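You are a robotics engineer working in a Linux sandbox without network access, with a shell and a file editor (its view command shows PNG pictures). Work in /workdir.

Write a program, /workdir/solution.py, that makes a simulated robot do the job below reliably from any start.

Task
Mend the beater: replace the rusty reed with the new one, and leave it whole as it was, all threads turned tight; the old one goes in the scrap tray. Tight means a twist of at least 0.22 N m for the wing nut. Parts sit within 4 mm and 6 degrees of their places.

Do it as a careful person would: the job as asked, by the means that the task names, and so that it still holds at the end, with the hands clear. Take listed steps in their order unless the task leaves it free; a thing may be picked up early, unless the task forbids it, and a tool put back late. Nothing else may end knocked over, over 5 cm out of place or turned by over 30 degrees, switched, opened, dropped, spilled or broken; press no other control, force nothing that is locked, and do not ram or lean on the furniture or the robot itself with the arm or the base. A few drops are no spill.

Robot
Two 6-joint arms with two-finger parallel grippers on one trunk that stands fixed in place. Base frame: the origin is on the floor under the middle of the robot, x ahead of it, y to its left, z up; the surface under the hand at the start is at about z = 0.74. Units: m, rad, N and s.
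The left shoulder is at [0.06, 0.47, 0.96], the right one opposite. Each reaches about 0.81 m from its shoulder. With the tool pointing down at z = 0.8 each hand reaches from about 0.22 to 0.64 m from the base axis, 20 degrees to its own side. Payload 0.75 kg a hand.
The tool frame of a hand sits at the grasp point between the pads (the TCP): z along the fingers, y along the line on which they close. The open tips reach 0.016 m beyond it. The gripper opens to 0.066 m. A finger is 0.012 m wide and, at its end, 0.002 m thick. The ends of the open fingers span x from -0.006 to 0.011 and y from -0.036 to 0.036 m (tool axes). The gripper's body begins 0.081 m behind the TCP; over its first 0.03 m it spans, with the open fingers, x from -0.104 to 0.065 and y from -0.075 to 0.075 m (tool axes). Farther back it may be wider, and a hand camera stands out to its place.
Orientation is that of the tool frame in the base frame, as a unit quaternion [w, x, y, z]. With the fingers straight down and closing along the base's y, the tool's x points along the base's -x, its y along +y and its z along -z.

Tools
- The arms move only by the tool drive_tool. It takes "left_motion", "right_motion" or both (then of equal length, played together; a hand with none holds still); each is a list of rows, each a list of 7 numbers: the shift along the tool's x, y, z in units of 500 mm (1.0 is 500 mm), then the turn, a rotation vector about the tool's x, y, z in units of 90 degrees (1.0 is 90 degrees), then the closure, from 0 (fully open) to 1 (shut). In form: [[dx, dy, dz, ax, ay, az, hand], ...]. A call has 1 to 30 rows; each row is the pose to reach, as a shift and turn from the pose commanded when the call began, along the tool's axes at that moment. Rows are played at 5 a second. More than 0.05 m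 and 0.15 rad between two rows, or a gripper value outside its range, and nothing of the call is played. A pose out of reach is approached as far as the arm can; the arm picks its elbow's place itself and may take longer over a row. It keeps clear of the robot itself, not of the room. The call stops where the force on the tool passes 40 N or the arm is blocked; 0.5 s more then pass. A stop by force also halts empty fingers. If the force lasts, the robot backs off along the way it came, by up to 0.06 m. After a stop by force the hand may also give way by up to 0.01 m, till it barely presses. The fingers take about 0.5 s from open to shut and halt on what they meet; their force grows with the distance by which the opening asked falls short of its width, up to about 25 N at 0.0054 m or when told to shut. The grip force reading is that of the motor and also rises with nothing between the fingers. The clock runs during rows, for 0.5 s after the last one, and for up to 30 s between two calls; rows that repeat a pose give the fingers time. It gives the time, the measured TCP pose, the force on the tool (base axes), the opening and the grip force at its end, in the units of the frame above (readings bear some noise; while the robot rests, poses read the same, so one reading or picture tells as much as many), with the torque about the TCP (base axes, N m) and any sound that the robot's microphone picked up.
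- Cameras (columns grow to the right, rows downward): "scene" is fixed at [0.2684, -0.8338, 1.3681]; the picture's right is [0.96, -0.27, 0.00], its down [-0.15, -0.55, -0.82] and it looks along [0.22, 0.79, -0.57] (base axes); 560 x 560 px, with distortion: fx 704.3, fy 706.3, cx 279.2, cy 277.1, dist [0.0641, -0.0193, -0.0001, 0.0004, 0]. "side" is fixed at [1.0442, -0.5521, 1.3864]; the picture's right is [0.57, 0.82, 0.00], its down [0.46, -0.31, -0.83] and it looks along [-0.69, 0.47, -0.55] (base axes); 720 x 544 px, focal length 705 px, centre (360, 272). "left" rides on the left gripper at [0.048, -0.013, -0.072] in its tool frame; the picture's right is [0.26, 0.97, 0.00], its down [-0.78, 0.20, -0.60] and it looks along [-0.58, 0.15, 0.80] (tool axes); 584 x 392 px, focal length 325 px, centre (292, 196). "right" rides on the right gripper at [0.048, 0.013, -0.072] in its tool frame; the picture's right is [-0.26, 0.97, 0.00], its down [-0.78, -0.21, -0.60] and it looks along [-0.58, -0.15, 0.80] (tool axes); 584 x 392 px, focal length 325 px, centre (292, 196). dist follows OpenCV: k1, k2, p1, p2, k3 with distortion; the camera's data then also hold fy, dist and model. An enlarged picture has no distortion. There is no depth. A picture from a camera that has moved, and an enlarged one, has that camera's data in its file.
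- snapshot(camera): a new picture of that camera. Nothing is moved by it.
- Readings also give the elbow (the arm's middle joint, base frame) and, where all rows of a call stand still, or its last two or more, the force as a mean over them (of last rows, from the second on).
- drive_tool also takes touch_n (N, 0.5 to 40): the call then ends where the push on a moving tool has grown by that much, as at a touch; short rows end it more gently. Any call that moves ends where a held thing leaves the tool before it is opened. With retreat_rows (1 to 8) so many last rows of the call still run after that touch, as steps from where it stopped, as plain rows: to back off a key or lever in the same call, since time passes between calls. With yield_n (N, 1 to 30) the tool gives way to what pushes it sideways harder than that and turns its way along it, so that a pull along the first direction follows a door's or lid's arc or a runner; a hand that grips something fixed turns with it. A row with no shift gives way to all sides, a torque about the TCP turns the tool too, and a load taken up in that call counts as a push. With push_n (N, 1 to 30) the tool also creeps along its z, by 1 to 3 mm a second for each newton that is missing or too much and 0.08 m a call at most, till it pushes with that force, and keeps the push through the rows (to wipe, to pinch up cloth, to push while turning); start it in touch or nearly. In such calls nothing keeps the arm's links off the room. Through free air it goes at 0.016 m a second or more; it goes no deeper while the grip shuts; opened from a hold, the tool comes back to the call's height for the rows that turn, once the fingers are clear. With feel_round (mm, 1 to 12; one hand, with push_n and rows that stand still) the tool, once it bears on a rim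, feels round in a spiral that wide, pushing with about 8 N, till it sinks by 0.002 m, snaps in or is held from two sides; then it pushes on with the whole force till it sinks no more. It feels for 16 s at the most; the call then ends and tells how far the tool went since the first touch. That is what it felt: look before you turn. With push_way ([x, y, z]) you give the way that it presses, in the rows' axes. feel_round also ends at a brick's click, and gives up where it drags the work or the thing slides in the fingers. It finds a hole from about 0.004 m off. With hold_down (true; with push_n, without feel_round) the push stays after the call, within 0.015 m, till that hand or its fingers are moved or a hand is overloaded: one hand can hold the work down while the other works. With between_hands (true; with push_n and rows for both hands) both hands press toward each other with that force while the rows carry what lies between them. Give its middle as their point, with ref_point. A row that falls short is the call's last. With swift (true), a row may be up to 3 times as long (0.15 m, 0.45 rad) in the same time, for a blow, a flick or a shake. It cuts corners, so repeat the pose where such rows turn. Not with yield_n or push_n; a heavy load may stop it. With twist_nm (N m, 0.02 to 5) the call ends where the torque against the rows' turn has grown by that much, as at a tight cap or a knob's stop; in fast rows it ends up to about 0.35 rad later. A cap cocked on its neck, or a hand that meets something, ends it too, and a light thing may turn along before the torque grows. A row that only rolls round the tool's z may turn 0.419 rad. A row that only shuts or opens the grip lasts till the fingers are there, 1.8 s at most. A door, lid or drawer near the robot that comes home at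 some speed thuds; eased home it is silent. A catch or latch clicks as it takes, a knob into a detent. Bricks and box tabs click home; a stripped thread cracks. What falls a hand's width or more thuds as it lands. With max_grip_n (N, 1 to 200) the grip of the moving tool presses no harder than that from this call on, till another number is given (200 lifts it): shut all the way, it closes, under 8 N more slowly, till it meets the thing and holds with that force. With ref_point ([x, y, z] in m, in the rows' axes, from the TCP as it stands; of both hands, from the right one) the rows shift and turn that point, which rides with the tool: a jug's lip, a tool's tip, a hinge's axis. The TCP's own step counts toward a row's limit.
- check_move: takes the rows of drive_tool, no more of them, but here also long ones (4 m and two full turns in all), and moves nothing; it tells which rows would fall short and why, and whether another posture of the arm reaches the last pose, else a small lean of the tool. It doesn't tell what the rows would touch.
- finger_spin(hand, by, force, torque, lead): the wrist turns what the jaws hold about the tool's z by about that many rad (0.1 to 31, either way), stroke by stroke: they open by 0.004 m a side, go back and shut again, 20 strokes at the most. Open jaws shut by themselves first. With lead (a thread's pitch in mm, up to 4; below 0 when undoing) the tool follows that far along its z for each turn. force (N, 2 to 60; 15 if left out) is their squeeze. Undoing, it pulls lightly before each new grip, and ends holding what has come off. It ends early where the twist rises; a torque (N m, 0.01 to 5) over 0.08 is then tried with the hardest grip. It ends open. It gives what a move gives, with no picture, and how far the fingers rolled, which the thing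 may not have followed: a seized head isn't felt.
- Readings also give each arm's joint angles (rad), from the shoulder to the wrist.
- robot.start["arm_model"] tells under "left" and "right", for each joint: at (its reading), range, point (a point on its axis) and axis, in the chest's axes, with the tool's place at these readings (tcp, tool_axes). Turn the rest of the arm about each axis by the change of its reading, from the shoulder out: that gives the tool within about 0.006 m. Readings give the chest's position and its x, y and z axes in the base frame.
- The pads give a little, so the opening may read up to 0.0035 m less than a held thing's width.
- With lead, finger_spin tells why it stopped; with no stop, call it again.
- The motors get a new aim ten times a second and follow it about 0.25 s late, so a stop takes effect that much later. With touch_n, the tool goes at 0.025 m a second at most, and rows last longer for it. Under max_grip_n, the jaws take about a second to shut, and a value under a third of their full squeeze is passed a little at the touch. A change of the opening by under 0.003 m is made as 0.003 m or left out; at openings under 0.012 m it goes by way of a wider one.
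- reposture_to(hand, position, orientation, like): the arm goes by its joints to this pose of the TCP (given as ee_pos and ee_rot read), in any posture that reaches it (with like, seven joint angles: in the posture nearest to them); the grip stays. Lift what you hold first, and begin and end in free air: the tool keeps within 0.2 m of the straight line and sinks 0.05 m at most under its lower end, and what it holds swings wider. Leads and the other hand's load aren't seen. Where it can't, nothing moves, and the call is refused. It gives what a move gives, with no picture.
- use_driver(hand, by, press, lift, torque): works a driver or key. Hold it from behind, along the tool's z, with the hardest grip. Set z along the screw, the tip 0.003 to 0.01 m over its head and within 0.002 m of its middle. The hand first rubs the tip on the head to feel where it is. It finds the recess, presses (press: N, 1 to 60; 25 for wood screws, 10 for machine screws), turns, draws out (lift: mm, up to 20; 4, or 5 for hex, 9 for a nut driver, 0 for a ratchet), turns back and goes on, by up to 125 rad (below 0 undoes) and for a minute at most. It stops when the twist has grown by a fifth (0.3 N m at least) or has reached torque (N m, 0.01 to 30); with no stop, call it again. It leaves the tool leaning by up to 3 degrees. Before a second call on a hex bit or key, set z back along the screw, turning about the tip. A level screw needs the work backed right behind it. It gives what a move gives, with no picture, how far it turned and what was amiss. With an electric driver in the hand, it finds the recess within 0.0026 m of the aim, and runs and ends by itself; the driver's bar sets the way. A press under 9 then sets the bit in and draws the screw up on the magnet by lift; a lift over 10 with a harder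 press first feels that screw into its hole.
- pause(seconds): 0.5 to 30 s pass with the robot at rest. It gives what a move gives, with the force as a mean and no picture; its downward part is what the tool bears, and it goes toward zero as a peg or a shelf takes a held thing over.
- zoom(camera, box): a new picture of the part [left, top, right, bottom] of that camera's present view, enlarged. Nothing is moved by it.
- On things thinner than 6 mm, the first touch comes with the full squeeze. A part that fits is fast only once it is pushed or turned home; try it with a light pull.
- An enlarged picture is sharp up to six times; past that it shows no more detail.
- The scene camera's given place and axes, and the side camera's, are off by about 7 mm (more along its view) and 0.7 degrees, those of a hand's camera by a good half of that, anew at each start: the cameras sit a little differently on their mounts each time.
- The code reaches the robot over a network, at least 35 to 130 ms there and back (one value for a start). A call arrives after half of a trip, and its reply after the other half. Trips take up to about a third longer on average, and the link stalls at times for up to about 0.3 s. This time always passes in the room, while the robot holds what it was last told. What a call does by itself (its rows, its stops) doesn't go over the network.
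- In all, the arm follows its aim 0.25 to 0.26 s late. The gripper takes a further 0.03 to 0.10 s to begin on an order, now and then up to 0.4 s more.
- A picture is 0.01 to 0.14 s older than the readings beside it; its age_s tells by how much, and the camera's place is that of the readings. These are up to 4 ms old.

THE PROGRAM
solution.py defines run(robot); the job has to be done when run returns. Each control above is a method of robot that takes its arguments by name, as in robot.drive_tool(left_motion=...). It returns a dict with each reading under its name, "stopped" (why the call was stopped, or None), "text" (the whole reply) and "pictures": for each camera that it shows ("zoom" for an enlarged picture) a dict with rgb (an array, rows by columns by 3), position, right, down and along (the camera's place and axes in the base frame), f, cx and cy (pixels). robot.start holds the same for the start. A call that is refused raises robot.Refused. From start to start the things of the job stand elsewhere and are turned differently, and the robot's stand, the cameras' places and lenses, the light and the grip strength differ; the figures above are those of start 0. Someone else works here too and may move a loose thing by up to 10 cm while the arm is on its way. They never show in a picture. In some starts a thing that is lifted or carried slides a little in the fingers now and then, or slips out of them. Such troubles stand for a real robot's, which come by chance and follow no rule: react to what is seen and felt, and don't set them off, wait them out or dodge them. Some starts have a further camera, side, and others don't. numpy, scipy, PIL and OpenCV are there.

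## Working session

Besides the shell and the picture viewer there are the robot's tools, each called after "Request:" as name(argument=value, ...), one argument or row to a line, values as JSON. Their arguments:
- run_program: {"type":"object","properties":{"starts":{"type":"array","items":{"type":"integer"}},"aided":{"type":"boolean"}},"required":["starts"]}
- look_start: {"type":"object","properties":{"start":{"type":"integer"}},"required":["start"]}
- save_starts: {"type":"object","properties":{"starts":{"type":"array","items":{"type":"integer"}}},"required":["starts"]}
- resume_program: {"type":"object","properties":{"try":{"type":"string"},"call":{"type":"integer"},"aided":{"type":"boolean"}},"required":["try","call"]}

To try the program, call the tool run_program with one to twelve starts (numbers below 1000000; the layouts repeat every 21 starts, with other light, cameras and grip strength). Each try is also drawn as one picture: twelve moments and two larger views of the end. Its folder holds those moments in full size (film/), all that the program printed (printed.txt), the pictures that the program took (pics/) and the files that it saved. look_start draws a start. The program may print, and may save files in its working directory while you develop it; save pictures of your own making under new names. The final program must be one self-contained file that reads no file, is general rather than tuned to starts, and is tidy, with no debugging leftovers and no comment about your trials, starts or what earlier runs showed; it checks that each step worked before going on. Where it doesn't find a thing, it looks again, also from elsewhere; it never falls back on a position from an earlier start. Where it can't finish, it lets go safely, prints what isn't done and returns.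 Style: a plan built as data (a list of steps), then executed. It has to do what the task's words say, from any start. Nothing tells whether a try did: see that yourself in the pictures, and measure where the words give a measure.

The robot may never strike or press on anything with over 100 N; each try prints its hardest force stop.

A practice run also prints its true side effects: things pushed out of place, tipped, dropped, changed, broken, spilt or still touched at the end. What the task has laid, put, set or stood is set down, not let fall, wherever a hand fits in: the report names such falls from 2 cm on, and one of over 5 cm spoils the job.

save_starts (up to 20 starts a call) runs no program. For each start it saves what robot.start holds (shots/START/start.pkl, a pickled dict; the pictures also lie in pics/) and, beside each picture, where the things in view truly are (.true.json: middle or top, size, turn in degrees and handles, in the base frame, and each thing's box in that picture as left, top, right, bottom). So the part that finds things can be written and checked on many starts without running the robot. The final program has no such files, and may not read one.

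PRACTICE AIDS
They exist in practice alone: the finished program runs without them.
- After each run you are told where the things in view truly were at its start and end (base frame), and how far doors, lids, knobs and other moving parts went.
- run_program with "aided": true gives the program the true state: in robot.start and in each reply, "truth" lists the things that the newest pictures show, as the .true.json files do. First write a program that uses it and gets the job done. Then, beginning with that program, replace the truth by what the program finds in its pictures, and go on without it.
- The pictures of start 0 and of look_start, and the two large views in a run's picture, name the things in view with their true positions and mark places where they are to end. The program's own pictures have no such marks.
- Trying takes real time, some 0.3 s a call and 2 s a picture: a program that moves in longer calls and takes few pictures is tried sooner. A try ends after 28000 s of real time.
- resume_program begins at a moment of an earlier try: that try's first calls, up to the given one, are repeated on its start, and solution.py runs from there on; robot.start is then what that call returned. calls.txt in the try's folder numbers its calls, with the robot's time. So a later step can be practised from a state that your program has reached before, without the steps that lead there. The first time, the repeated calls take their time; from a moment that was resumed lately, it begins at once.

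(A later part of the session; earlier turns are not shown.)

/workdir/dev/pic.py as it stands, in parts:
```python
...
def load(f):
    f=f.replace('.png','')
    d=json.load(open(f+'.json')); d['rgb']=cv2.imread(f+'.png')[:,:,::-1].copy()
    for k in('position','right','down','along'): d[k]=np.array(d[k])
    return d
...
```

```bash
cd /workdir; cat src/e_arm.py src/f_bench.py
```

```text
# ---------------------------------------------------------------- the arms

UPPER_ARM, FOREARM, HAND_LENGTH = np.array([0.0595, 0, 0.3]), 0.3, 0.2
JOINT_AXES = np.array([Z, Y, Y, Z, Y, Z])
JOINT_RANGE = np.array([(-1.7, 1.7), (-1.2, 1.17), (0.55, 2.7), (-1.9, 1.9), (0.3, 2.12), (-2.92, 2.92)])
WEIGHTS = {1: ((0.02, 0, 0.2), 8.0), 2: ((0, 0, 0.15), 7.0), 5: ((0.01, 0, 0.09), 6.0)}    # link: where, N
DROOP = np.array([0, 20, 9, 0, 0, 0]) * 1e-3            # rad by which the joints rest beyond their aim,
DRAG = np.array([1.6, 13, 6, 2.8, 2.5, 4]) * 1e-3       # by which they trail it,
JERK = np.array([1.2, 3, 3.5, 2, 2.5, 2.5]) * 1e-3      # and by which a small step of theirs comes out amiss
SLACK = np.array([0.8, 1, 1.2, 2.5, 2, 1.5]) * 1e-3     # rad of the readings' error that change with posture
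FULL_OPENING = 0.066
DOWN = turned(Y * np.pi)


def links(q):
    """The frames after each of the six joints, and the tool's, from the shoulder."""
    frames, here = [], np.eye(4)
    for angle, axis, reach in zip(q, JOINT_AXES, (0 * Z, 0 * Z, UPPER_ARM, FOREARM * Z, 0 * Z, 0 * Z)):
        here = here @ pose(reach, turn(axis * angle))
        frames.append(here)
    return np.array(frames + [here @ pose(HAND_LENGTH * Z)])


def joint_rates(frames, point):
    """How a point of the tool shifts, and the tool turns, with each joint."""
    axes = np.einsum("jab,jb->ja", frames[:6, :3, :3], JOINT_AXES)
    return np.r_[np.cross(axes, point - frames[:6, :3, 3]).T, axes.T]


def joints_for(tool):
    """Joint angles for a tool pose seen from the shoulder, elbow up; the arm is straight where it is too far."""
    wrist = tool[:3, 3] - HAND_LENGTH * tool[:3, 2]
    out, upper = np.hypot(*wrist[:2]), norm(UPPER_ARM)
    bend = np.arccos(np.clip((wrist @ wrist - upper ** 2 - FOREARM ** 2) / (2 * upper * FOREARM), -1, 1))
    kink = np.arctan2(UPPER_ARM[0], UPPER_ARM[2])
    lean = np.arctan2(out, wrist[2]) - np.arctan2(FOREARM * np.sin(bend), upper + FOREARM * np.cos(bend))
    q = [np.arctan2(wrist[1], wrist[0]), lean - kink, bend + kink]
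    rest = (turn(Z * q[0]) @ turn(Y * (q[1] + q[2]))).T @ tool[:3, :3]
    return np.r_[q, np.arctan2(rest[1, 2], rest[0, 2]), np.arccos(np.clip(rest[2, 2], -1, 1)),
                 np.arctan2(rest[2, 1], -rest[2, 0])]


class Arm(Thing):
    """An arm, as the tool's true pose. Its value: the joint readings' offsets, their slack, and their sag by load."""

    def __init__(self, belief, side, link):
        self.link, self.sign = link, 1 if side == "left" else -1
        self.shoulder = np.array([0.06, 0.47 * self.sign, 0.96])
        foot = Thing(belief, "shoulder", value=pose(self.shoulder), doubt=doubts(1.2, 1.2, 0.15))
        doubt = np.r_[0.012, 0.014, 0.012, 0.025, 0.014, 0.06, SLACK, 0, 0.0012, 0.003, 0.008, 0.008, 0]
        super().__init__(belief, side, PALM, foot, np.zeros(18), doubt)
        self.fingers = [Thing(belief, "finger", finger(s), self) for s in (-1, 1)]
        s = -self.sign
        mount = np.c_[(-0.256 * s, 0.9667, 0), (-0.7757, -0.2054 * s, -0.5967), (-0.5768, -0.1527 * s, 0.8025)]
        mount = pose((0.048, 0.0129 * s, -0.0723), Rotation.from_matrix(mount).as_matrix())
        self.camera = Thing(belief, side + " camera", (), self, mount, doubts(2.2, 2.2, 0.25, 0.25))
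        self.joints = self.aim = self.cached = self.load = None
        self.offset, self.way, self.opening = DROOP.copy(), np.zeros(6), FULL_OPENING

    stepped = staticmethod(np.add)

    def read(self, reply):
        """Take in the readings."""
        q = np.array(reply[self.name + "_joint angles"])[[0, 1, 3, 4, 5, 6]]
        q *= (-1, 1, 1, -1, 1, -1) if self.name == "left" else 1
        frames = links(q)
        rates = joint_rates(frames, frames[-1, :3, 3])[:3]
        miss = reply[self.name + "_ee_pos"] - self.shoulder - frames[-1, :3, 3]
        q += rates.T @ np.linalg.solve(rates @ rates.T + 0.02 * np.eye(3), miss)
        if self.joints is not None:
            kept = np.exp(-norm((q - self.joints) * (1, 1, 1, 1, 1, 0.1)) / 0.4 - 0.01)
            scale = np.ones(len(self.belief.cov))
            scale[self.slot][6:12] = kept
            self.belief.cov *= np.outer(scale, scale)
            self.value = self.value * scale[self.slot]
            self.loosen(np.r_[np.zeros(6), SLACK * np.sqrt(1 - kept ** 2), np.zeros(6)])
        self.joints, self.cached = q, None
        self.torques = sum(joint_rates(frames, at(frames[i], where))[2] * -weight * (np.arange(6) <= i)
                           for i, (where, weight) in WEIGHTS.items()) - (0, 6, 2.7, 0, 0, 0)
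        self.width = reply[self.name + "_width"]
        for s, thing in zip((-1, 1), self.fingers):
            thing.value = pose(Y * s * self.width / 2)

    @property
    def errors(self):
        return self.value[:6] + self.value[6:12] + self.value[12:] * self.torques

    @property
    def frames(self):
        if self.cached is None or self.cached[0] is not self.value:
            self.cached = self.value, links(self.joints + self.errors)
        return self.parent.pose @ self.cached[1]

    @property
    def pose(self):
        return self.frames[-1]

    def own_rates(self):
        rates = joint_rates(self.frames, np.zeros(3))
        return np.c_[rates, rates, rates * self.torques]

    def solids(self):
        frames = self.frames
        return [(PALM, frames[-1])] + [(shape, frames[i]) for i, shape in LINKS.items()]

    def solve(self, target):
        """The joint readings at which the tool would truly be at this pose."""
        return joints_for(inv(self.parent.pose) @ target) - self.errors

    def ease(self, target):
        """How far (rad) the joints stay from their limits at this pose; below zero it is out of reach."""
        q = self.solve(target)
        return min((q - JOINT_RANGE[:, 0]).min(), (JOINT_RANGE[:, 1] - q).min())

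    def commanded(self, aim=None):
        return pose(self.shoulder) @ links(self.aim if aim is None else aim)[-1]

    def synchronise(self):
        """Make the commanded pose a known one."""
        self.aim, self.offset = self.joints - DROOP, DROOP.copy()
        x, y, z, w = Rotation.from_matrix(self.commanded()[:3, :3]).as_quat()
        self.link.call("reposture_to", hand=self.name, position=self.commanded()[:3, 3].tolist(),
                       orientation=[float(v) for v in (w, x, y, z)])

    def drive(self, aims, openings=None, **options):
        """Play joint aims, a row each; gives why the robot stopped, if it did."""
        openings = np.broadcast_to(self.opening if openings is None else openings, len(aims))
        size = 30 if abs(aims[-1][5] - self.aim[5]) < 3.1 else 15
        for first in range(0, len(aims), size):
            start, rows = inv(self.commanded()), []
            for aim, opening in zip(aims[first:first + size], openings[first:]):
                step = start @ self.commanded(aim)
                rows.append(np.r_[step[:3, 3] / 0.5, turn_of(step) / (np.pi / 2), 1 - opening / FULL_OPENING].tolist())
                last, self.opening = aim, float(opening)
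            stopped = self.link.call("drive_tool", **{self.name + "_motion": rows}, **options)["stopped"]
            self.aim = self.joints - self.offset if stopped else last
            if stopped:
                return stopped
        return None

    def follow(self, path, holds=1, free=True, **options):
        """Lead the joints through readings, aiming past each by what its friction keeps back."""
        aims, here, before = [], self.joints, self.aim
        for q in path:
            moves = np.abs(q - here) > 0.0012
            self.way, here = np.where(moves, np.sign(q - here), self.way), np.where(moves, q, here)
            aim = here - self.offset + DRAG * self.way
            step = gap(self.commanded(before), self.commanded(aim))
            count = int(max(norm(step[:3]) / 0.047, norm(step[3:]) / 0.14)) + 1
            aims += [before + (aim - before) * (i + 1) / count for i in range(count)]
            before = aim
        stopped = self.drive(aims + [before] * holds, **options)
        if free and not stopped:
            self.offset = self.joints - self.aim + DRAG * self.way
        return stopped

    def line(self, target, speed=0.1, **options):
        """Take the tool straight to a pose (m/s)."""
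        start = self.pose
        step = gap(start, target)
        count = int(max(norm(step[:3]) / speed, norm(step[3:]) / min(6 * speed, 0.55)) * 5) + 1
        path = [self.solve(nudged(start, step * (i + 1) / count)) for i in range(count)]
        if any(np.abs(b - a).max() > 0.6 for a, b in zip([self.joints] + path, path)):
            raise Trouble(f"the {self.name} arm cannot go straight there")
        return self.follow(path, **options)

    def swing(self, q, speed=0.18):
        """Take the joints straight to these readings."""
        distance = norm(links(q)[-1, :3, 3] - links(self.joints)[-1, :3, 3])
        count = int(max(distance / speed, np.abs(q - self.joints).max() / 0.55) * 5) + 1
        self.offset = (self.offset + DROOP) / 2
        return self.follow([self.joints + (q - self.joints) * (i + 1) / count for i in range(count)])

    def roll(self, angle, pace=0.4, **options):
        """Turn the tool about its own axis."""
        count, self.way[5] = int(abs(angle) / pace) + 1, np.sign(angle)
        steps = [Z[2] * np.eye(6)[5] * angle * (i + 1) / count for i in range(count)]
        return self.drive([self.aim + step for step in steps], **options)

    def grip(self, opening, rows=1, **options):
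        return self.drive([self.aim] * rows, opening, **options)

    def misses(self, target, points):
        """By how much points of the tool and its turn miss a pose, and how that changes with each joint."""
        frames = self.frames
        now = at(frames[-1], points)
        rates = [joint_rates(frames, point) for point in now]
        return (np.r_[(at(target, points) - now).ravel(), gap(frames[-1], target)[3:]],
                np.concatenate([r[:3] for r in rates] + [rates[0][3:]]))

    def settle(self, target, points=((0, 0, 0),), across=0.8, up=1.5, lean=1.0, tries=8):
        """Work the tool's points to within so many mm of their places, by as few joints as will do."""
        allowed = np.r_[np.tile((across, across, up), len(points)) * MM, [lean * DEG] * 3]
        for attempt in range(tries + 1):
            miss, rates = self.misses(target, points)
            miss, rates = miss / allowed, rates / allowed[:, None]
            if attempt == tries or np.linalg.norm(miss.reshape(-1, 3), axis=1).max() < 1:
                break
            choices = []
            for used in itertools.product((0, 1), repeat=6):
                part = rates * used
                step = np.linalg.solve(part.T @ part + 100 * np.eye(6), part.T @ miss)
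                jerk = JERK * np.where(np.sign(step) == self.way, 1, 1.6)
                if any(used) and np.all(np.abs(step[np.flatnonzero(used)]) > 0.0012):
                    choices.append((norm(part @ step - miss) ** 2 + 0.5 * np.sum((part * jerk) ** 2), step))
            if not choices:
                break
            self.follow([self.joints + min(choices, key=lambda c: c[0])[1]])
        return np.linalg.norm(miss.reshape(-1, 3), axis=1).max()


class Link:
    """The robot, with both arms kept up to date from each of its replies."""

    def __init__(self, robot, belief):
        self.robot, self.reply = robot, robot.start
        self.arms = [Arm(belief, side, self) for side in ("left", "right")]
        for arm in self.arms:
            arm.read(robot.start)

    def call(self, tool, **arguments):
        reply = getattr(self.robot, tool)(**arguments)
        if "left_ee_pos" in reply:
            self.reply = reply
            for arm in self.arms:
                arm.read(reply)
        return reply


# ---------------------------------------------------------------- the bench and how it is watched

TABLE_HEIGHT = 0.74
CAP_SEAT, REED_SEAT, BLOCK_SEAT = pose(Z * 0.111), pose(Z * 0.030), pose(Z * 0.010)
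STUD_SPAN, STUD_TOP, NUT_SEAT = 0.129, 0.147, 0.135
PLAIN_SIGHT = np.array([-0.3, 0, 0.954])        # the way, in the tool's axes, in which a hand's camera sees best


def hand(place, heading=0.0, lean=0.0):
    """A tool pose with the fingers down, then swung toward where the camera looks."""
    return flat(*place, heading) @ turned(-Y * lean) @ DOWN


def corners(things):
    return np.concatenate([at(thing.pose, part.corners) for thing in things for part in thing.shape])


class Bench:
    """The arms, the cameras and the things of the job."""

    def __init__(self, robot):
        self.belief = belief = Belief()
        self.link = Link(robot, belief)
        self.arms = self.left, self.right = self.link.arms
        picture = robot.start["pictures"]["scene"]
        axes = Rotation.from_matrix(np.c_[picture["right"], picture["down"], picture["along"]]).as_matrix()
        self.scene = Thing(belief, "scene camera", value=pose(picture["position"], axes), doubt=doubts(6, 6, 0.5, 0.5))
        self.lenses = {camera: View(robot.start["pictures"][camera.name.split()[0]], camera)
                       for camera in (self.scene, self.left.camera, self.right.camera)}
        self.table = Thing(belief, "table", value=pose(Z * TABLE_HEIGHT), doubt=doubts(up=1.5))
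        self.frame = Thing(belief, "beater", FRAME, self.table)
        self.cap = Thing(belief, "cap", CAP, self.frame, CAP_SEAT, doubts(0.1))
        self.nuts = [Thing(belief, name + " nut", NUT, self.frame, pose((0, s * STUD_SPAN, NUT_SEAT)), doubts(yaw=3))
                     for name, s in (("left", 1), ("right", -1))]
        self.old_reed = Thing(belief, "rusty reed", reed_shape("dark"), self.frame, REED_SEAT, doubts(0.3))
        self.block = Thing(belief, "reed block", BLOCK, self.table)
        self.new_reed = Thing(belief, "new reed", reed_shape("blue"), self.table)
        self.tray = Thing(belief, "scrap tray", TRAY, self.table)
        for thing in (self.frame, self.block, self.new_reed, self.tray):
            self.mark_found(thing, False)

    def mark_found(self, thing, found):
        for other in self.belief.things:
            if other.rides_on(thing):
                other.found = found

    def view(self, camera, points=None):
        """A new picture; with points, enlarged round them as far as that shows more."""
        name, lens = camera.name.split()[0], self.lenses[camera]
        if points is not None:
            pixels = np.clip(lens.pixels(points), 0, lens.size)
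            scale = lens.focal[0] / np.linalg.norm(points - camera.pose[:3, 3], axis=1).mean()
            times = min((lens.size / (np.ptp(pixels, axis=0) + 0.03 * scale)).min(), 3000 / scale, 6)
            if times > 1.25:
                half = lens.size / times / 2
                middle = np.clip((pixels.min(axis=0) + pixels.max(axis=0)) / 2, half, lens.size - half)
                window = [int(v) for v in np.r_[middle - half, middle + half].round()]
                return View(self.link.call("zoom", camera=name, box=window)["pictures"]["zoom"], camera)
        return View(self.link.call("snapshot", camera=name)["pictures"][name], camera)

    def see(self, view, things, need=0.55, least=15):
        """Take in what the view tells of things that belong together; gives whether they showed."""
        sighting = sight(view, things)
        good = sighting.count >= least and sighting.share >= need and sighting.surprise < 45
        if good:
            self.belief.restore(sighting.state)
        return good

    def search(self, view, things, height=0.0):
        """Look for a thing all over the table, the likelier places first."""
        thing, before = things[0], self.belief.state()
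        self.mark_found(thing, True)
        places = itertools.product((0.44, 0.58, 0.3), np.arange(-0.42, 0.5, 0.14), np.array([0, 90, 45, -45]) * DEG)
        best = None
        for x, y, yaw in sorted(places, key=lambda p: abs(p[0] - 0.46) + 0.3 * abs(p[1]) + (p[2] % (np.pi / 2) > 0.1)):
            self.belief.restore(before)
            thing.place(flat(x, y, height, yaw), doubts(45, yaw=14), self.table)
            if view.inside(view.pixels(thing.pose[:3, 3]), -40):
                sighting = sight(view, things)
                if sighting.share > 0.7 and sighting.count > 60 and (best is None or sighting.score > best.score):
                    best = sighting
                    break
        self.belief.restore(best.state if best else before)
        self.mark_found(thing, best is not None)
        return best is not None

    def on_frame(self):
        """The beater's frame, with its cap while that is on."""
        return [self.frame] + [self.cap] * (self.cap.parent is self.frame)

    def facing(self, arm, point, heading, lean, distance):
        """The tool pose from which the arm's camera has a point in plain sight."""
        axes = hand((0, 0, 0), heading, lean)[:3, :3]
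        return pose(point - axes @ (distance * PLAIN_SIGHT + arm.camera.value[:3, 3]), axes)
```

```bash
cd /workdir; cat dev/harness.py dev/draw.py dev/env.py dev/e3.py dev/e4.py; cat /tmp/t1.py /tmp/t2.py; ls -la /tmp/m.png; ls runs
```

```text
# ---- development only
import pickle, io, time, base64, zlib, traceback, os
np.set_printoptions(precision=2, suppress=True, linewidth=200)
class _P(pickle.Pickler):
    def persistent_id(s, o):
        if isinstance(o, type) and globals().get(o.__name__) is o and o.__name__ in ('Part','Belief','Thing','Arm','Link','Bench','Job','View','Marks','Sighting','Ground','Trouble','Grasp'): return o.__name__
        if isinstance(o, Rec): return '@robot'
        if isinstance(o, np.ndarray) and o.ndim == 3 and o.size > 100000: return '@image'
def dumps(o):
    f = io.BytesIO(); _P(f).dump(o); return zlib.compress(f.getvalue())
def loads(b, robot=None):
    class U(pickle.Unpickler):
        def persistent_load(s, i): return robot if i == '@robot' else None if i == '@image' else globals()[i]
    return U(io.BytesIO(zlib.decompress(b))).load()
class Rec:
    def __init__(s, robot, n=0): s.robot, s.start, s.Refused, s.log, s.n, s.truth = robot, robot.start, robot.Refused, [], n, robot.start.get('truth', [])
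    def __getattr__(s, name):
        def f(**k):
            t0 = time.time(); r = getattr(s.robot, name)(**k); s.n += 1; r['real'] = time.time() - t0
            s.truth = r.get('truth', s.truth)
            s.log.append((s.n, name, k, {a: b for a, b in r.items() if a != 'pictures'}))
            if r.get('stopped'): print('   STOP', s.n, name, r['stopped'][:110])
            return r
        return f
    def save(s): pickle.dump(s.log, open('log.pkl', 'wb'))
    def true(s, name): return [(np.array(t['centre']) * 1e3, t['yaw'], t['tilt']) for t in s.truth if t['name'] == name]
def mm(p): return np.r_[p[:3, 3] * 1e3, np.degrees(turn_of(p))]
def err(a, b): return gap(a, b) * [1e3, 1e3, 1e3, 57.3, 57.3, 57.3]
_see, _view, _k = Bench.see, Bench.view, [0]
def _dev_view(s, camera, points=None):
    v = _view(s, camera, points); v.n = s.link.robot.n
    cv2.imwrite(f'v{v.n:04d}.png', v.rgb[:, :, ::-1]); return v
_sight = sight
_last = [None]
def sight(view, things):
    _last[0] = _sight(view, things); return _last[0]
def _dev_see(s, view, things, *a, **k):
    _k[0] += 1; tag = f'see{getattr(view, "n", 0):04d}_{_k[0]:03d}'; t0 = time.process_time()
    open(tag + '.pkl', 'wb').write(dumps((s, view.camera, things)))
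    rel = inv(view.camera.pose) @ things[0].pose; before = things[0].pose; sp = things[0].spread_from(view.camera)
    ok = _see(s, view, things, *a, **k); g = _last[0]
    st = s.belief.state(); s.belief.restore(g.state)
    d = err(view.camera.pose @ rel, things[0].pose)
    cv2.imwrite(tag + '.jpg', draw(view, g.marks)[:, :, ::-1], [1, 92]); s.belief.restore(st)
    open('sees.txt', 'a').write(f'{tag} {view.camera.name[:5]} {"+".join(t.name for t in things)} ok={ok} n={g.count} share={g.share:.2f} surprise={g.surprise:.1f} moved={d} prior={sp * [1e3, 1e3, 1e3, 57.3, 57.3, 57.3]} {time.process_time() - t0:.1f}s\n')
    return ok
Bench.see, Bench.view = _dev_see, _dev_view
def restored(R):
    b = loads(base64.b64decode(STATE), R); b.link.reply = R.start
    for a in b.arms: a.read(R.start)
    return b
def show(b,arm,tag,target=None,names=('wing nut','loom beater')):
    r=b.link.reply; R=b.link.robot
    print(tag,R.n,'t',r['clock'],'' if target is None else err(target,arm.pose),'w',arm.width,'F',r[arm.name+'_force'],'Tz',r[arm.name+'_torque'][2],*[f'{p.astype(int).tolist()}{y:.0f}/{t}' for n in names for p,y,t in R.true(n)])
def draw(view,marks,scale=1,im=None):
    if im is None: im=cv2.resize(view.rgb.clip(0,255).astype(np.uint8),None,fx=scale,fy=scale,interpolation=cv2.INTER_CUBIC)
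    for m in marks:
        here=m.lay()[0]; miss=m.misfit()[0]
        for p,e,w,o,pm in zip(here,miss,m.worth,m.outline,m.per_mm):
            c=(0,255,0) if (abs(e)<max(1.2,.5*pm) and w>0.15) else (255,0,255)
            if not o: c=(0,255,255) if c==(0,255,0) else (120,0,255)
            q=((p+0.5)*scale-0.5).round().astype(int)
            cv2.rectangle(im,tuple(int(a) for a in q),tuple(int(a) for a in q+(1 if scale>1 else 0)),c,-1)
    return im
def campose(p): return pose(p['position'],Rotation.from_matrix(np.c_[p['right'],p['down'],p['along']]).as_matrix())
def sheet(ims,cols,f,maxw=1800):
    w=max(i.shape[1] for i in ims);h=max(i.shape[0] for i in ims)
    M=np.zeros((h*((len(ims)+cols-1)//cols),w*cols,3),np.uint8)
    for k,i in enumerate(ims): M[k//cols*h:k//cols*h+i.shape[0],k%cols*w:k%cols*w+i.shape[1]]=i
    if M.shape[1]>maxw: M=cv2.resize(M,(maxw,int(M.shape[0]*maxw/M.shape[1])),interpolation=cv2.INTER_AREA)
    cv2.imwrite(f,M[:,:,::-1])
import glob,sys
sys.path.insert(0,'/workdir/dev')
from pic import load
import pickle,json,time
for f in sorted(glob.glob('/workdir/src/*.py')): exec(compile(open(f).read(),f,'exec'))
exec(open('/workdir/dev/draw.py').read())
np.set_printoptions(precision=2,suppress=True,linewidth=200)
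def show(b,arm,tag,target=None):
    r=b.link.reply; R=b.link.robot
    print(tag,R.n,'t',r['clock'],'' if target is None else err(target,arm.pose),'w',arm.width,r[arm.name+'_gripper_force'],'F',r[arm.name+'_force'],'Tz',r[arm.name+'_torque'][2],'nuts',[(p.tolist(),y,t) for p,y,t in R.true('wing nut')],'beater',[(p.tolist(),y,t) for p,y,t in R.true('loom beater')])
def run(robot):
    R=Rec(robot); b=Bench(R)
    try:
        for a in b.arms: a.synchronise()
        for a in b.arms: a.line(hand((0.28,0.24*a.sign,1.12),0,8*DEG),0.15)
        print(b.search(b.view(b.scene),b.on_frame()),mm(b.frame.pose))
        mid=at(b.frame.pose,(0,0,.09))
        for a in b.arms:
            v=b.view(a.camera); b.see(v,a.fingers); b.see(v,b.on_frame())
            for heading,lean,d,off in((0,10,.3,.08),(-90*a.sign,10,.27,.05),(90*a.sign,-10,.25,.12),(-160*a.sign,0,.25,.1)):
                p=b.facing(a,mid+Y*off*a.sign,heading*DEG,lean*DEG,d); print(a.name,p[:3,3],round(a.ease(p),2))
                if a.ease(p)<0: continue
                a.swing(a.solve(p)); print('  landed',err(p,a.pose)); b.see(b.view(a.camera),b.on_frame())
            print(a.name,'errors',a.value*1e3,'mount',a.camera.value[:3,3]*1e3,'frame',mm(b.frame.pose))
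            a.swing(a.solve(hand((0.28,0.3*a.sign,1.12),0,8*DEG)))
        b.see(b.view(b.scene,corners(b.on_frame())),b.on_frame())
        a=b.right; nut=b.nuts[1]
        grip=lambda h=0,ang=0:nut.pose@hand((0,0,0.0195+h),ang)
        a.swing(a.solve(grip(.06))); a.grip(0.056); b.see(b.view(a.camera),b.on_frame())
        a.line(grip(.015),.05); show(b,a,'hover',grip(.015)); v=b.view(a.camera); b.see(v,b.on_frame()); b.see(v,[nut])
        a.line(grip(),.02); show(b,a,'down',grip())
        n=R.n; print('settle',a.settle(grip(),across=.6,up=1.2),R.n-n); show(b,a,'settled',grip())
        v=b.view(a.camera); b.see(v,b.on_frame()); b.see(v,[nut])
        n=R.n; print('settle',a.settle(grip(),across=.6,up=1.2),R.n-n); show(b,a,'settled',grip()); print(a.joints)
        open('state.pkl','wb').write(dumps(b))
        for k in range(6):
            a.grip(0.030,3); show(b,a,'shut',grip())
            if k<2: b.view(a.camera)
            if k==0:
                for s in range(4): a.roll(-.05,.05); show(b,a,'  bit',grip())
                a.roll(-np.pi+.2)
            else: a.roll(-np.pi)
            a.grip(a.opening); show(b,a,'turned',grip(0,np.pi))
            if k<2: b.view(a.camera)
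            a.grip(0.052,2); a.roll(np.pi); a.grip(a.opening)
            nut.loosen(doubts(0,1,0,5)); v=b.view(a.camera); b.frame.loosen(doubts(.5,0,0,.2)); b.see(v,b.on_frame()); b.see(v,[nut]); print('nut',mm(nut.value),'frame',mm(b.frame.pose))
            n=R.n; print('settle',a.settle(grip(),across=.8,up=1.2),R.n-n)
        open('state2.pkl','wb').write(dumps(b))
    except Exception: traceback.print_exc(); print(traceback.format_exc())
    finally: R.save()
def run(robot):
    R=Rec(robot,134); b=restored(R); a=b.right; nut=b.nuts[1]
    try:
        grip=lambda h=0,ang=0:nut.pose@hand((0,0,0.0225+h),ang)
        def stroke(back=True):
            d=np.eye(6)[5]*np.pi; q=a.aim.copy()
            aims=[q]*3+[q-d*i/8 for i in range(1,9)]+[q-d]; op=[.030]*12
            if back: aims+=[q-d]*2+[q-d*i/8 for i in range(7,-1,-1)]; op+=[.052]*10
            a.drive(aims,op); nut.value=raised(nut.value,.0005)
        def relook():
            nut.loosen(doubts(0,.1,0,4)); v=b.view(a.camera); b.frame.loosen(doubts(1,0,0,.3)); b.see(v,b.on_frame()); b.see(v,[nut]); print('nut',mm(nut.value),'frame',mm(b.frame.pose))
            n=R.n; print('settle',round(a.settle(grip(.001),across=1.2,up=1.5,lean=1.5,tries=4),2),R.n-n)
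        nut.place(pose((0,-.129,.1375),nut.value[:3,:3]),doubts(0,.2,0,2))
        k=5
        while k<17:
            if k%3==2: relook()
            stroke(); k+=1; show(b,a,f'stroke {k}',grip())
        relook()
        open('state.pkl','wb').write(dumps(b)); print('saved',R.n)
        while k<27:
            stroke(False); k+=1; show(b,a,f'stroke {k}',grip(0,np.pi))
            q=a.aim.copy(); way=a.way.copy(); p=a.pose
            a.line(raised(p,.005),.02,free=False); show(b,a,'  lifted',p); b.view(a.camera)
            z=[t for t in R.true('wing nut') if t[0][1]<0][0][0][2]; zb=R.true('loom beater')[0][0][2]
            if zb<813.5 and z>=885+k/2+2: print('off'); break
            a.line(p,.02,free=False); show(b,a,'  lowered',p)
            a.grip(.052,2); a.roll(np.pi); relook()
        open('state2.pkl','wb').write(dumps(b))
    except Exception: print(traceback.format_exc())
    finally:
        R.save(); print('real',[(n[1][:4],round(n[3]['real'],1)) for n in R.log][:30])
exec(open('/workdir/dev/env.py').read())
class R: pass
T=pickle.load(open('dev/layouts.pkl','rb')); ims=[]
for i in range(21):
    r=R(); r.start=pickle.load(open(f'shots/{i}/start.pkl','rb')); b=Bench(r); out=[]
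    for a in b.arms:
        v=b.lenses[a.camera]; s=sight(v,a.fingers); out.append(f'{s.share:.2f}/{s.surprise:.0f}'); b.belief.restore(s.state)
    print(i,out)
    for things,name,h in(([b.frame,b.cap],'loom beater',0),([b.new_reed],'new reed',.01),([b.tray],'scrap tray',0)):
        tr=[t for t in T[i] if t['name']==name][0]; t0=time.time()
        for cam in(b.scene,b.right.camera,b.left.camera):
            ok=b.search(b.lenses[cam],things,h)
            if ok: break
        p=things[0].pose; yaw=np.degrees(wrapped(yaw_of(p)-np.radians(tr['yaw']+(0 if name=='scrap tray' else 90)),np.pi))
        print('   ',name,ok,cam.name,(p[:2,3]-tr['centre'][:2])*1e3,round(yaw,1),f'{time.time()-t0:.1f}s',flush=True)
exec(open('/workdir/dev/env.py').read())
from pic import ray,proj
def wire(im,d,shape,where,c):
    for p in shape:
        e=Part(p.corners/MM,'x').edges
        for a,b in e[:,:2]:
            P=at(where,a+np.linspace(0,1,30)[:,None]*(b-a)); P=P[(P-d['position'])@d['along']>.03]
            if len(P)>1: cv2.polylines(im,[proj(d,P).round().clip(-9999,9999).astype(np.int32)],False,c,1)
class R: pass
ims=[]
for i,cam in((0,'side'),(7,'scene'),(10,'scene'),(19,'scene'),(9,'scene'),(18,'side')):
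    r=R(); r.start=pickle.load(open(f'shots/{i}/start.pkl','rb')); b=Bench(r); d=r.start['pictures'][cam]; im=(255*(d['rgb']/255.)**.6).astype(np.uint8).copy()
    for a in b.arms:
        for t in [a]+a.fingers:
            for sh,w in t.solids(): wire(im,d,sh,w,(0,255,0))
    wire(im,d,[box((-100,160),560,(790,833))],pose(),(255,0,0)); ims.append(im)
sheet(ims,3,'/tmp/m.png',2000)
-rw-r--r-- 1 agent agent 2716601 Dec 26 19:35 /tmp/m.png
003_start0
004_start18
005_start18
005_start6
006_start18
007_start18
```

View /tmp/m.png

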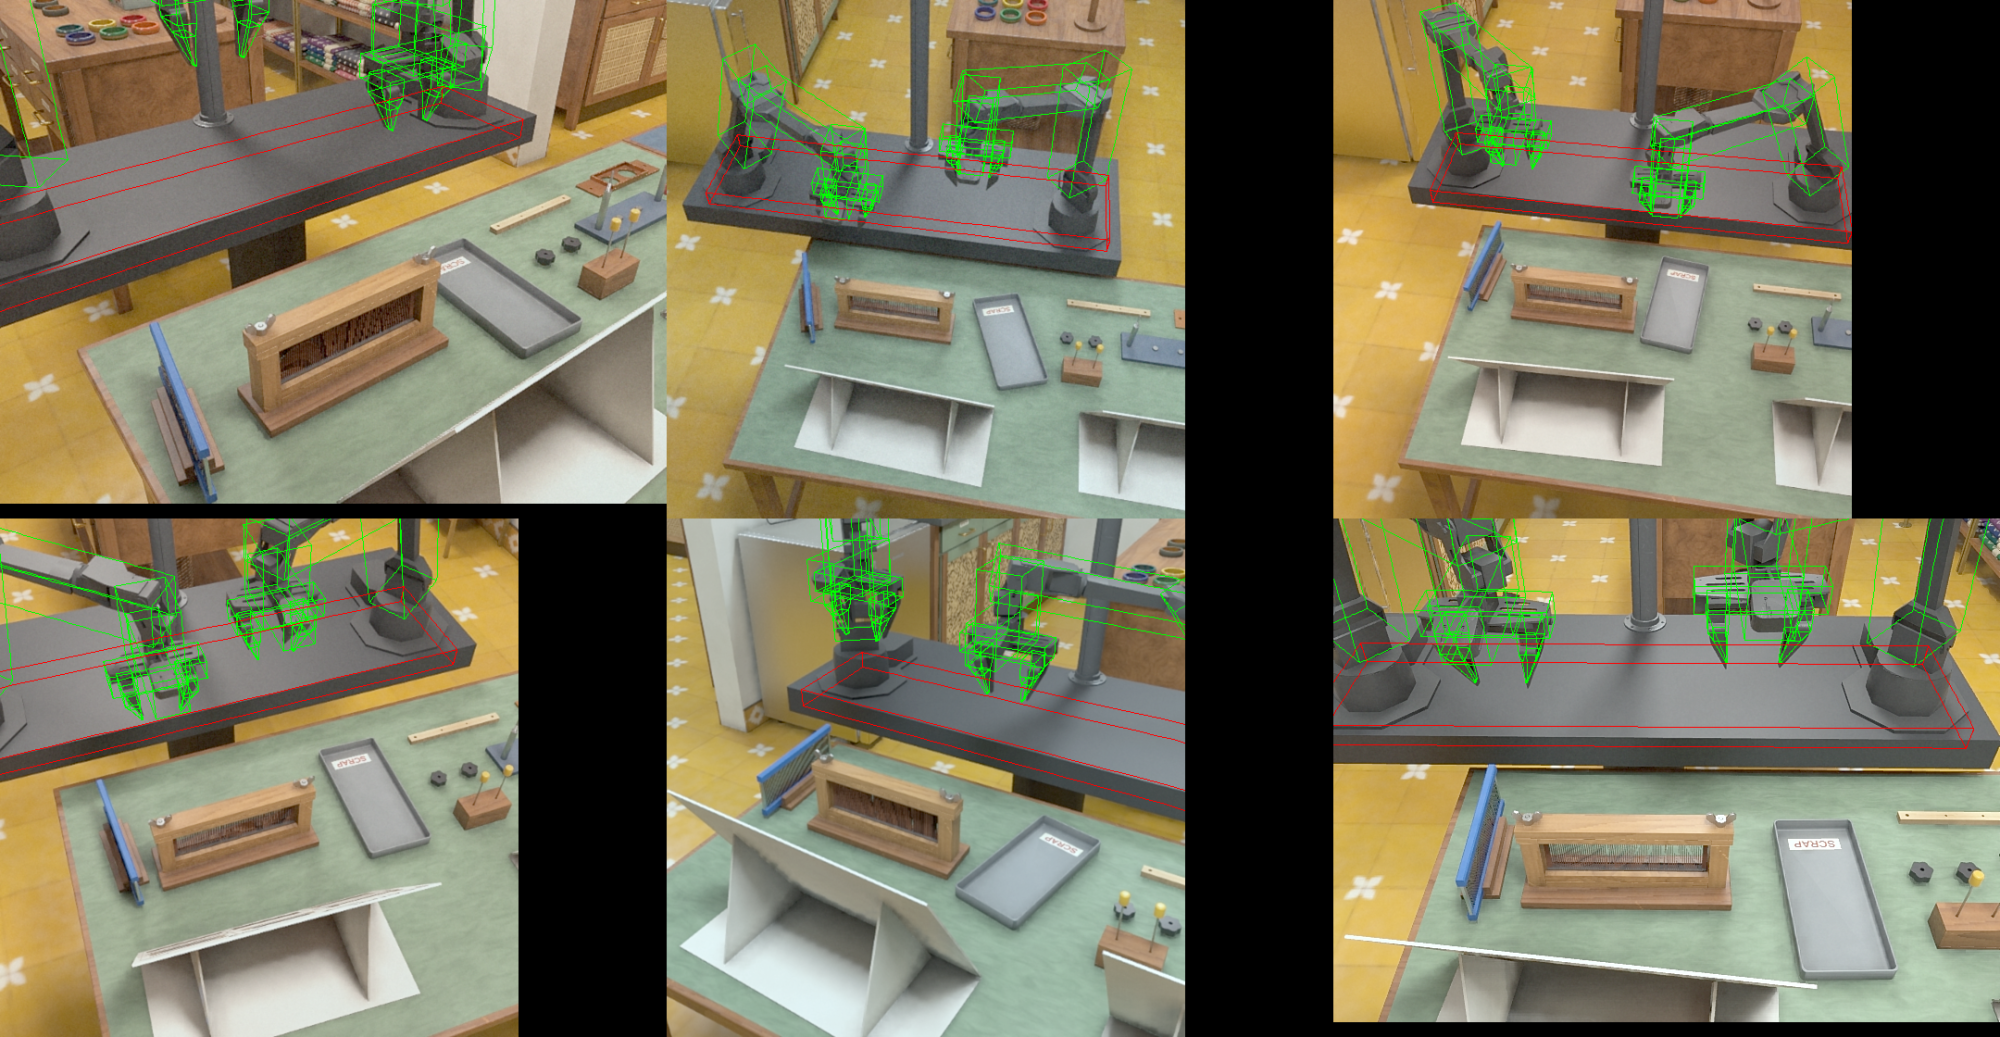

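```bash
cd /workdir; ls runs/003_start0/pics | head -80; ls runs/004_start18/pics | wc -l; ls runs/005_start6 runs/005_start6/pics | head -60; cat dev/pic.py; cat mont.py; python - <<'E'
import pickle
T=pickle.load(open('dev/layouts.pkl','rb'))
for t in T[0]: print(t)
E
```

```text
000_left.json
000_left.png
000_right.json
000_right.png
000_scene.json
000_scene.png
000_side.json
000_side.png
001_zoom.json
001_zoom.png
002_zoom.json
002_zoom.png
003_zoom.json
003_zoom.png
004_zoom.json
004_zoom.png
005_zoom.json
005_zoom.png
006_zoom.json
006_zoom.png
007_zoom.json
007_zoom.png
008_zoom.json
008_zoom.png
009_zoom.json
009_zoom.png
010_zoom.json
010_zoom.png
42
runs/005_start6:
calls.txt
film
film.png
log.pkl
pics
printed.txt
solution.py

runs/005_start6/pics:
000_left.json
000_left.png
000_right.json
000_right.png
000_scene.json
000_scene.png
000_side.json
000_side.png
006_right.json
006_right.png
009_right.json
009_right.png
014_right.json
014_right.png
021_right.json
021_right.png
026_right.json
026_right.png
031_right.json
031_right.png
033_right.json
033_right.png
035_right.json
035_right.png
039_right.json
039_right.png
043_right.json
043_right.png
131_right.json
131_right.png
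138_right.json
138_right.png
144_right.json
144_right.png
149_right.json
149_right.png
151_right.json
151_right.png
153_right.json
153_right.png
157_right.json
157_right.png
160_right.json
160_right.png
167_right.json
167_right.png
172_right.json
172_right.png
253_right.json
253_right.png
import json,numpy as np,cv2,glob,pickle
np.set_printoptions(precision=4,suppress=True,linewidth=200)
def load(f):
    f=f.replace('.png','')
    d=json.load(open(f+'.json')); d['rgb']=cv2.imread(f+'.png')[:,:,::-1].copy()
    for k in('position','right','down','along'): d[k]=np.array(d[k])
    return d
def ray(d,u,v):
    return d['right']*(u-d['cx'])/d['f']+d['down']*(v-d['cy'])/d.get('fy',d['f'])+d['along']
def onz(d,u,v,z):
    r=ray(d,u,v); return d['position']+r*(z-d['position'][2])/r[2]
def proj(d,P):
    q=np.atleast_2d(P)-d['position']; z=q@d['along']
    return np.c_[q@d['right']/z*d['f']+d['cx'],q@d['down']/z*d.get('fy',d['f'])+d['cy']]
import sys
from PIL import Image, ImageDraw
out=sys.argv[1]; cols=int(sys.argv[2]); fs=sys.argv[3:]
ims=[Image.open(f).convert('RGB') for f in fs]
w=max(i.width for i in ims); h=max(i.height for i in ims)
rows=(len(ims)+cols-1)//cols
M=Image.new('RGB',(w*cols,h*rows))
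for k,im in enumerate(ims):
    M.paste(im,((k%cols)*w,(k//cols)*h))
    ImageDraw.Draw(M).text(((k%cols)*w+3,(k//cols)*h+3),'/'.join(fs[k].split('/')[-3:]).replace('/pics',''),fill=(255,255,0))
if M.width>1800: M=M.resize((1800,int(M.height*1800/M.width)),Image.LANCZOS)
M.save(out)
{'name': 'new reed', 'centre': [0.488, -0.389, 0.795], 'size': [0.228, 0.012, 0.09], 'yaw': -9.0, 'tilt': 0, 'foot_top_z': [0.75, 0.84]}
{'name': 'reed cap', 'centre': [0.51, -0.155, 0.863], 'size': [0.292, 0.034, 0.024], 'yaw': -90.0, 'tilt': 0, 'foot_top_z': [0.851, 0.875], 'box': [134, 198, 163, 246]}
{'name': 'wing nut', 'centre': [0.51, -0.026, 0.885], 'size': [0.04, 0.015, 0.021], 'yaw': -90.0, 'tilt': 0, 'foot_top_z': [0.875, 0.896], 'box': [129, 225, 153, 251]}
{'name': 'wing nut', 'centre': [0.51, -0.284, 0.885], 'size': [0.04, 0.015, 0.021], 'yaw': -90.0, 'tilt': 0, 'foot_top_z': [0.875, 0.896]}
{'name': 'rusty reed', 'centre': [0.51, -0.155, 0.815], 'size': [0.228, 0.012, 0.09], 'yaw': -90.0, 'tilt': 0, 'foot_top_z': [0.77, 0.86]}
{'name': 'scrap', 'top': [0.507, 0.128, 0.744], 'size': [0.119, 0.264], 'yaw': -93.0}
{'name': 'scrap tray', 'centre': [0.507, 0.128, 0.752], 'size': [0.125, 0.27, 0.025], 'yaw': -93.0, 'tilt': 0, 'foot_top_z': [0.74, 0.765], 'box': [228, 61, 403, 277]}
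{'name': 'star knob', 'centre': [0.49, 0.28, 0.75], 'size': [0.034, 0.034, 0.02], 'yaw': -90.0, 'tilt': 0, 'foot_top_z': [0.74, 0.76]}
{'name': 'wick pin', 'centre': [0.591, 0.291, 0.811], 'size': [0.014, 0.014, 0.13], 'yaw': -90.0, 'tilt': 1, 'foot_top_z': [0.746, 0.876], 'box': [398, 276, 427, 341]}
{'name': 'loom beater', 'centre': [0.51, -0.155, 0.813], 'size': [0.3, 0.09, 0.147], 'yaw': -90.0, 'tilt': 0, 'foot_top_z': [0.74, 0.887], 'box': [0, 76, 199, 238]}
{'name': 'wick pin', 'centre': [0.591, 0.339, 0.811], 'size': [0.014, 0.014, 0.13], 'yaw': -90.0, 'tilt': 1, 'foot_top_z': [0.746, 0.876]}
{'name': 'star knob', 'centre': [0.49, 0.35, 0.75], 'size': [0.034, 0.034, 0.02], 'yaw': -90.0, 'tilt': 0, 'foot_top_z': [0.74, 0.76]}
{'name': 'wick bar', 'centre': [0.37, 0.385, 0.746], 'size': [0.212, 0.018, 0.012], 'yaw': -90.0, 'tilt': 0, 'foot_top_z': [0.74, 0.752], 'box': [464, 105, 584, 158]}
{'name': 'pin block', 'centre': [0.59, 0.315, 0.762], 'size': [0.09, 0.045, 0.045], 'yaw': -90.0, 'tilt': 0, 'foot_top_z': [0.74, 0.785], 'box': [372, 240, 422, 293]}
```

```bash
cd /workdir; python mont.py /tmp/m.png 4 runs/003_start0/pics/00[1-9]_zoom.png runs/003_start0/pics/010_zoom.png; ls runs/004_start18/pics/*.png | tr '\n' ' '
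```

```text
runs/004_start18/pics/000_left.png runs/004_start18/pics/000_right.png runs/004_start18/pics/000_scene.png runs/004_start18/pics/000_side.png runs/004_start18/pics/003_right.png runs/004_start18/pics/005_right.png runs/004_start18/pics/008_right.png runs/004_start18/pics/010_right.png runs/004_start18/pics/011_zoom.png runs/004_start18/pics/015_right.png runs/004_start18/pics/017_right.png runs/004_start18/pics/020_right.png runs/004_start18/pics/022_right.png runs/004_start18/pics/024_right.png runs/004_start18/pics/027_right.png runs/004_start18/pics/029_right.png runs/004_start18/pics/031_right.png runs/004_start18/pics/034_right.png runs/004_start18/pics/036_right.png runs/004_start18/pics/093_side.png runs/004_start18/pics/104_side.png 
```

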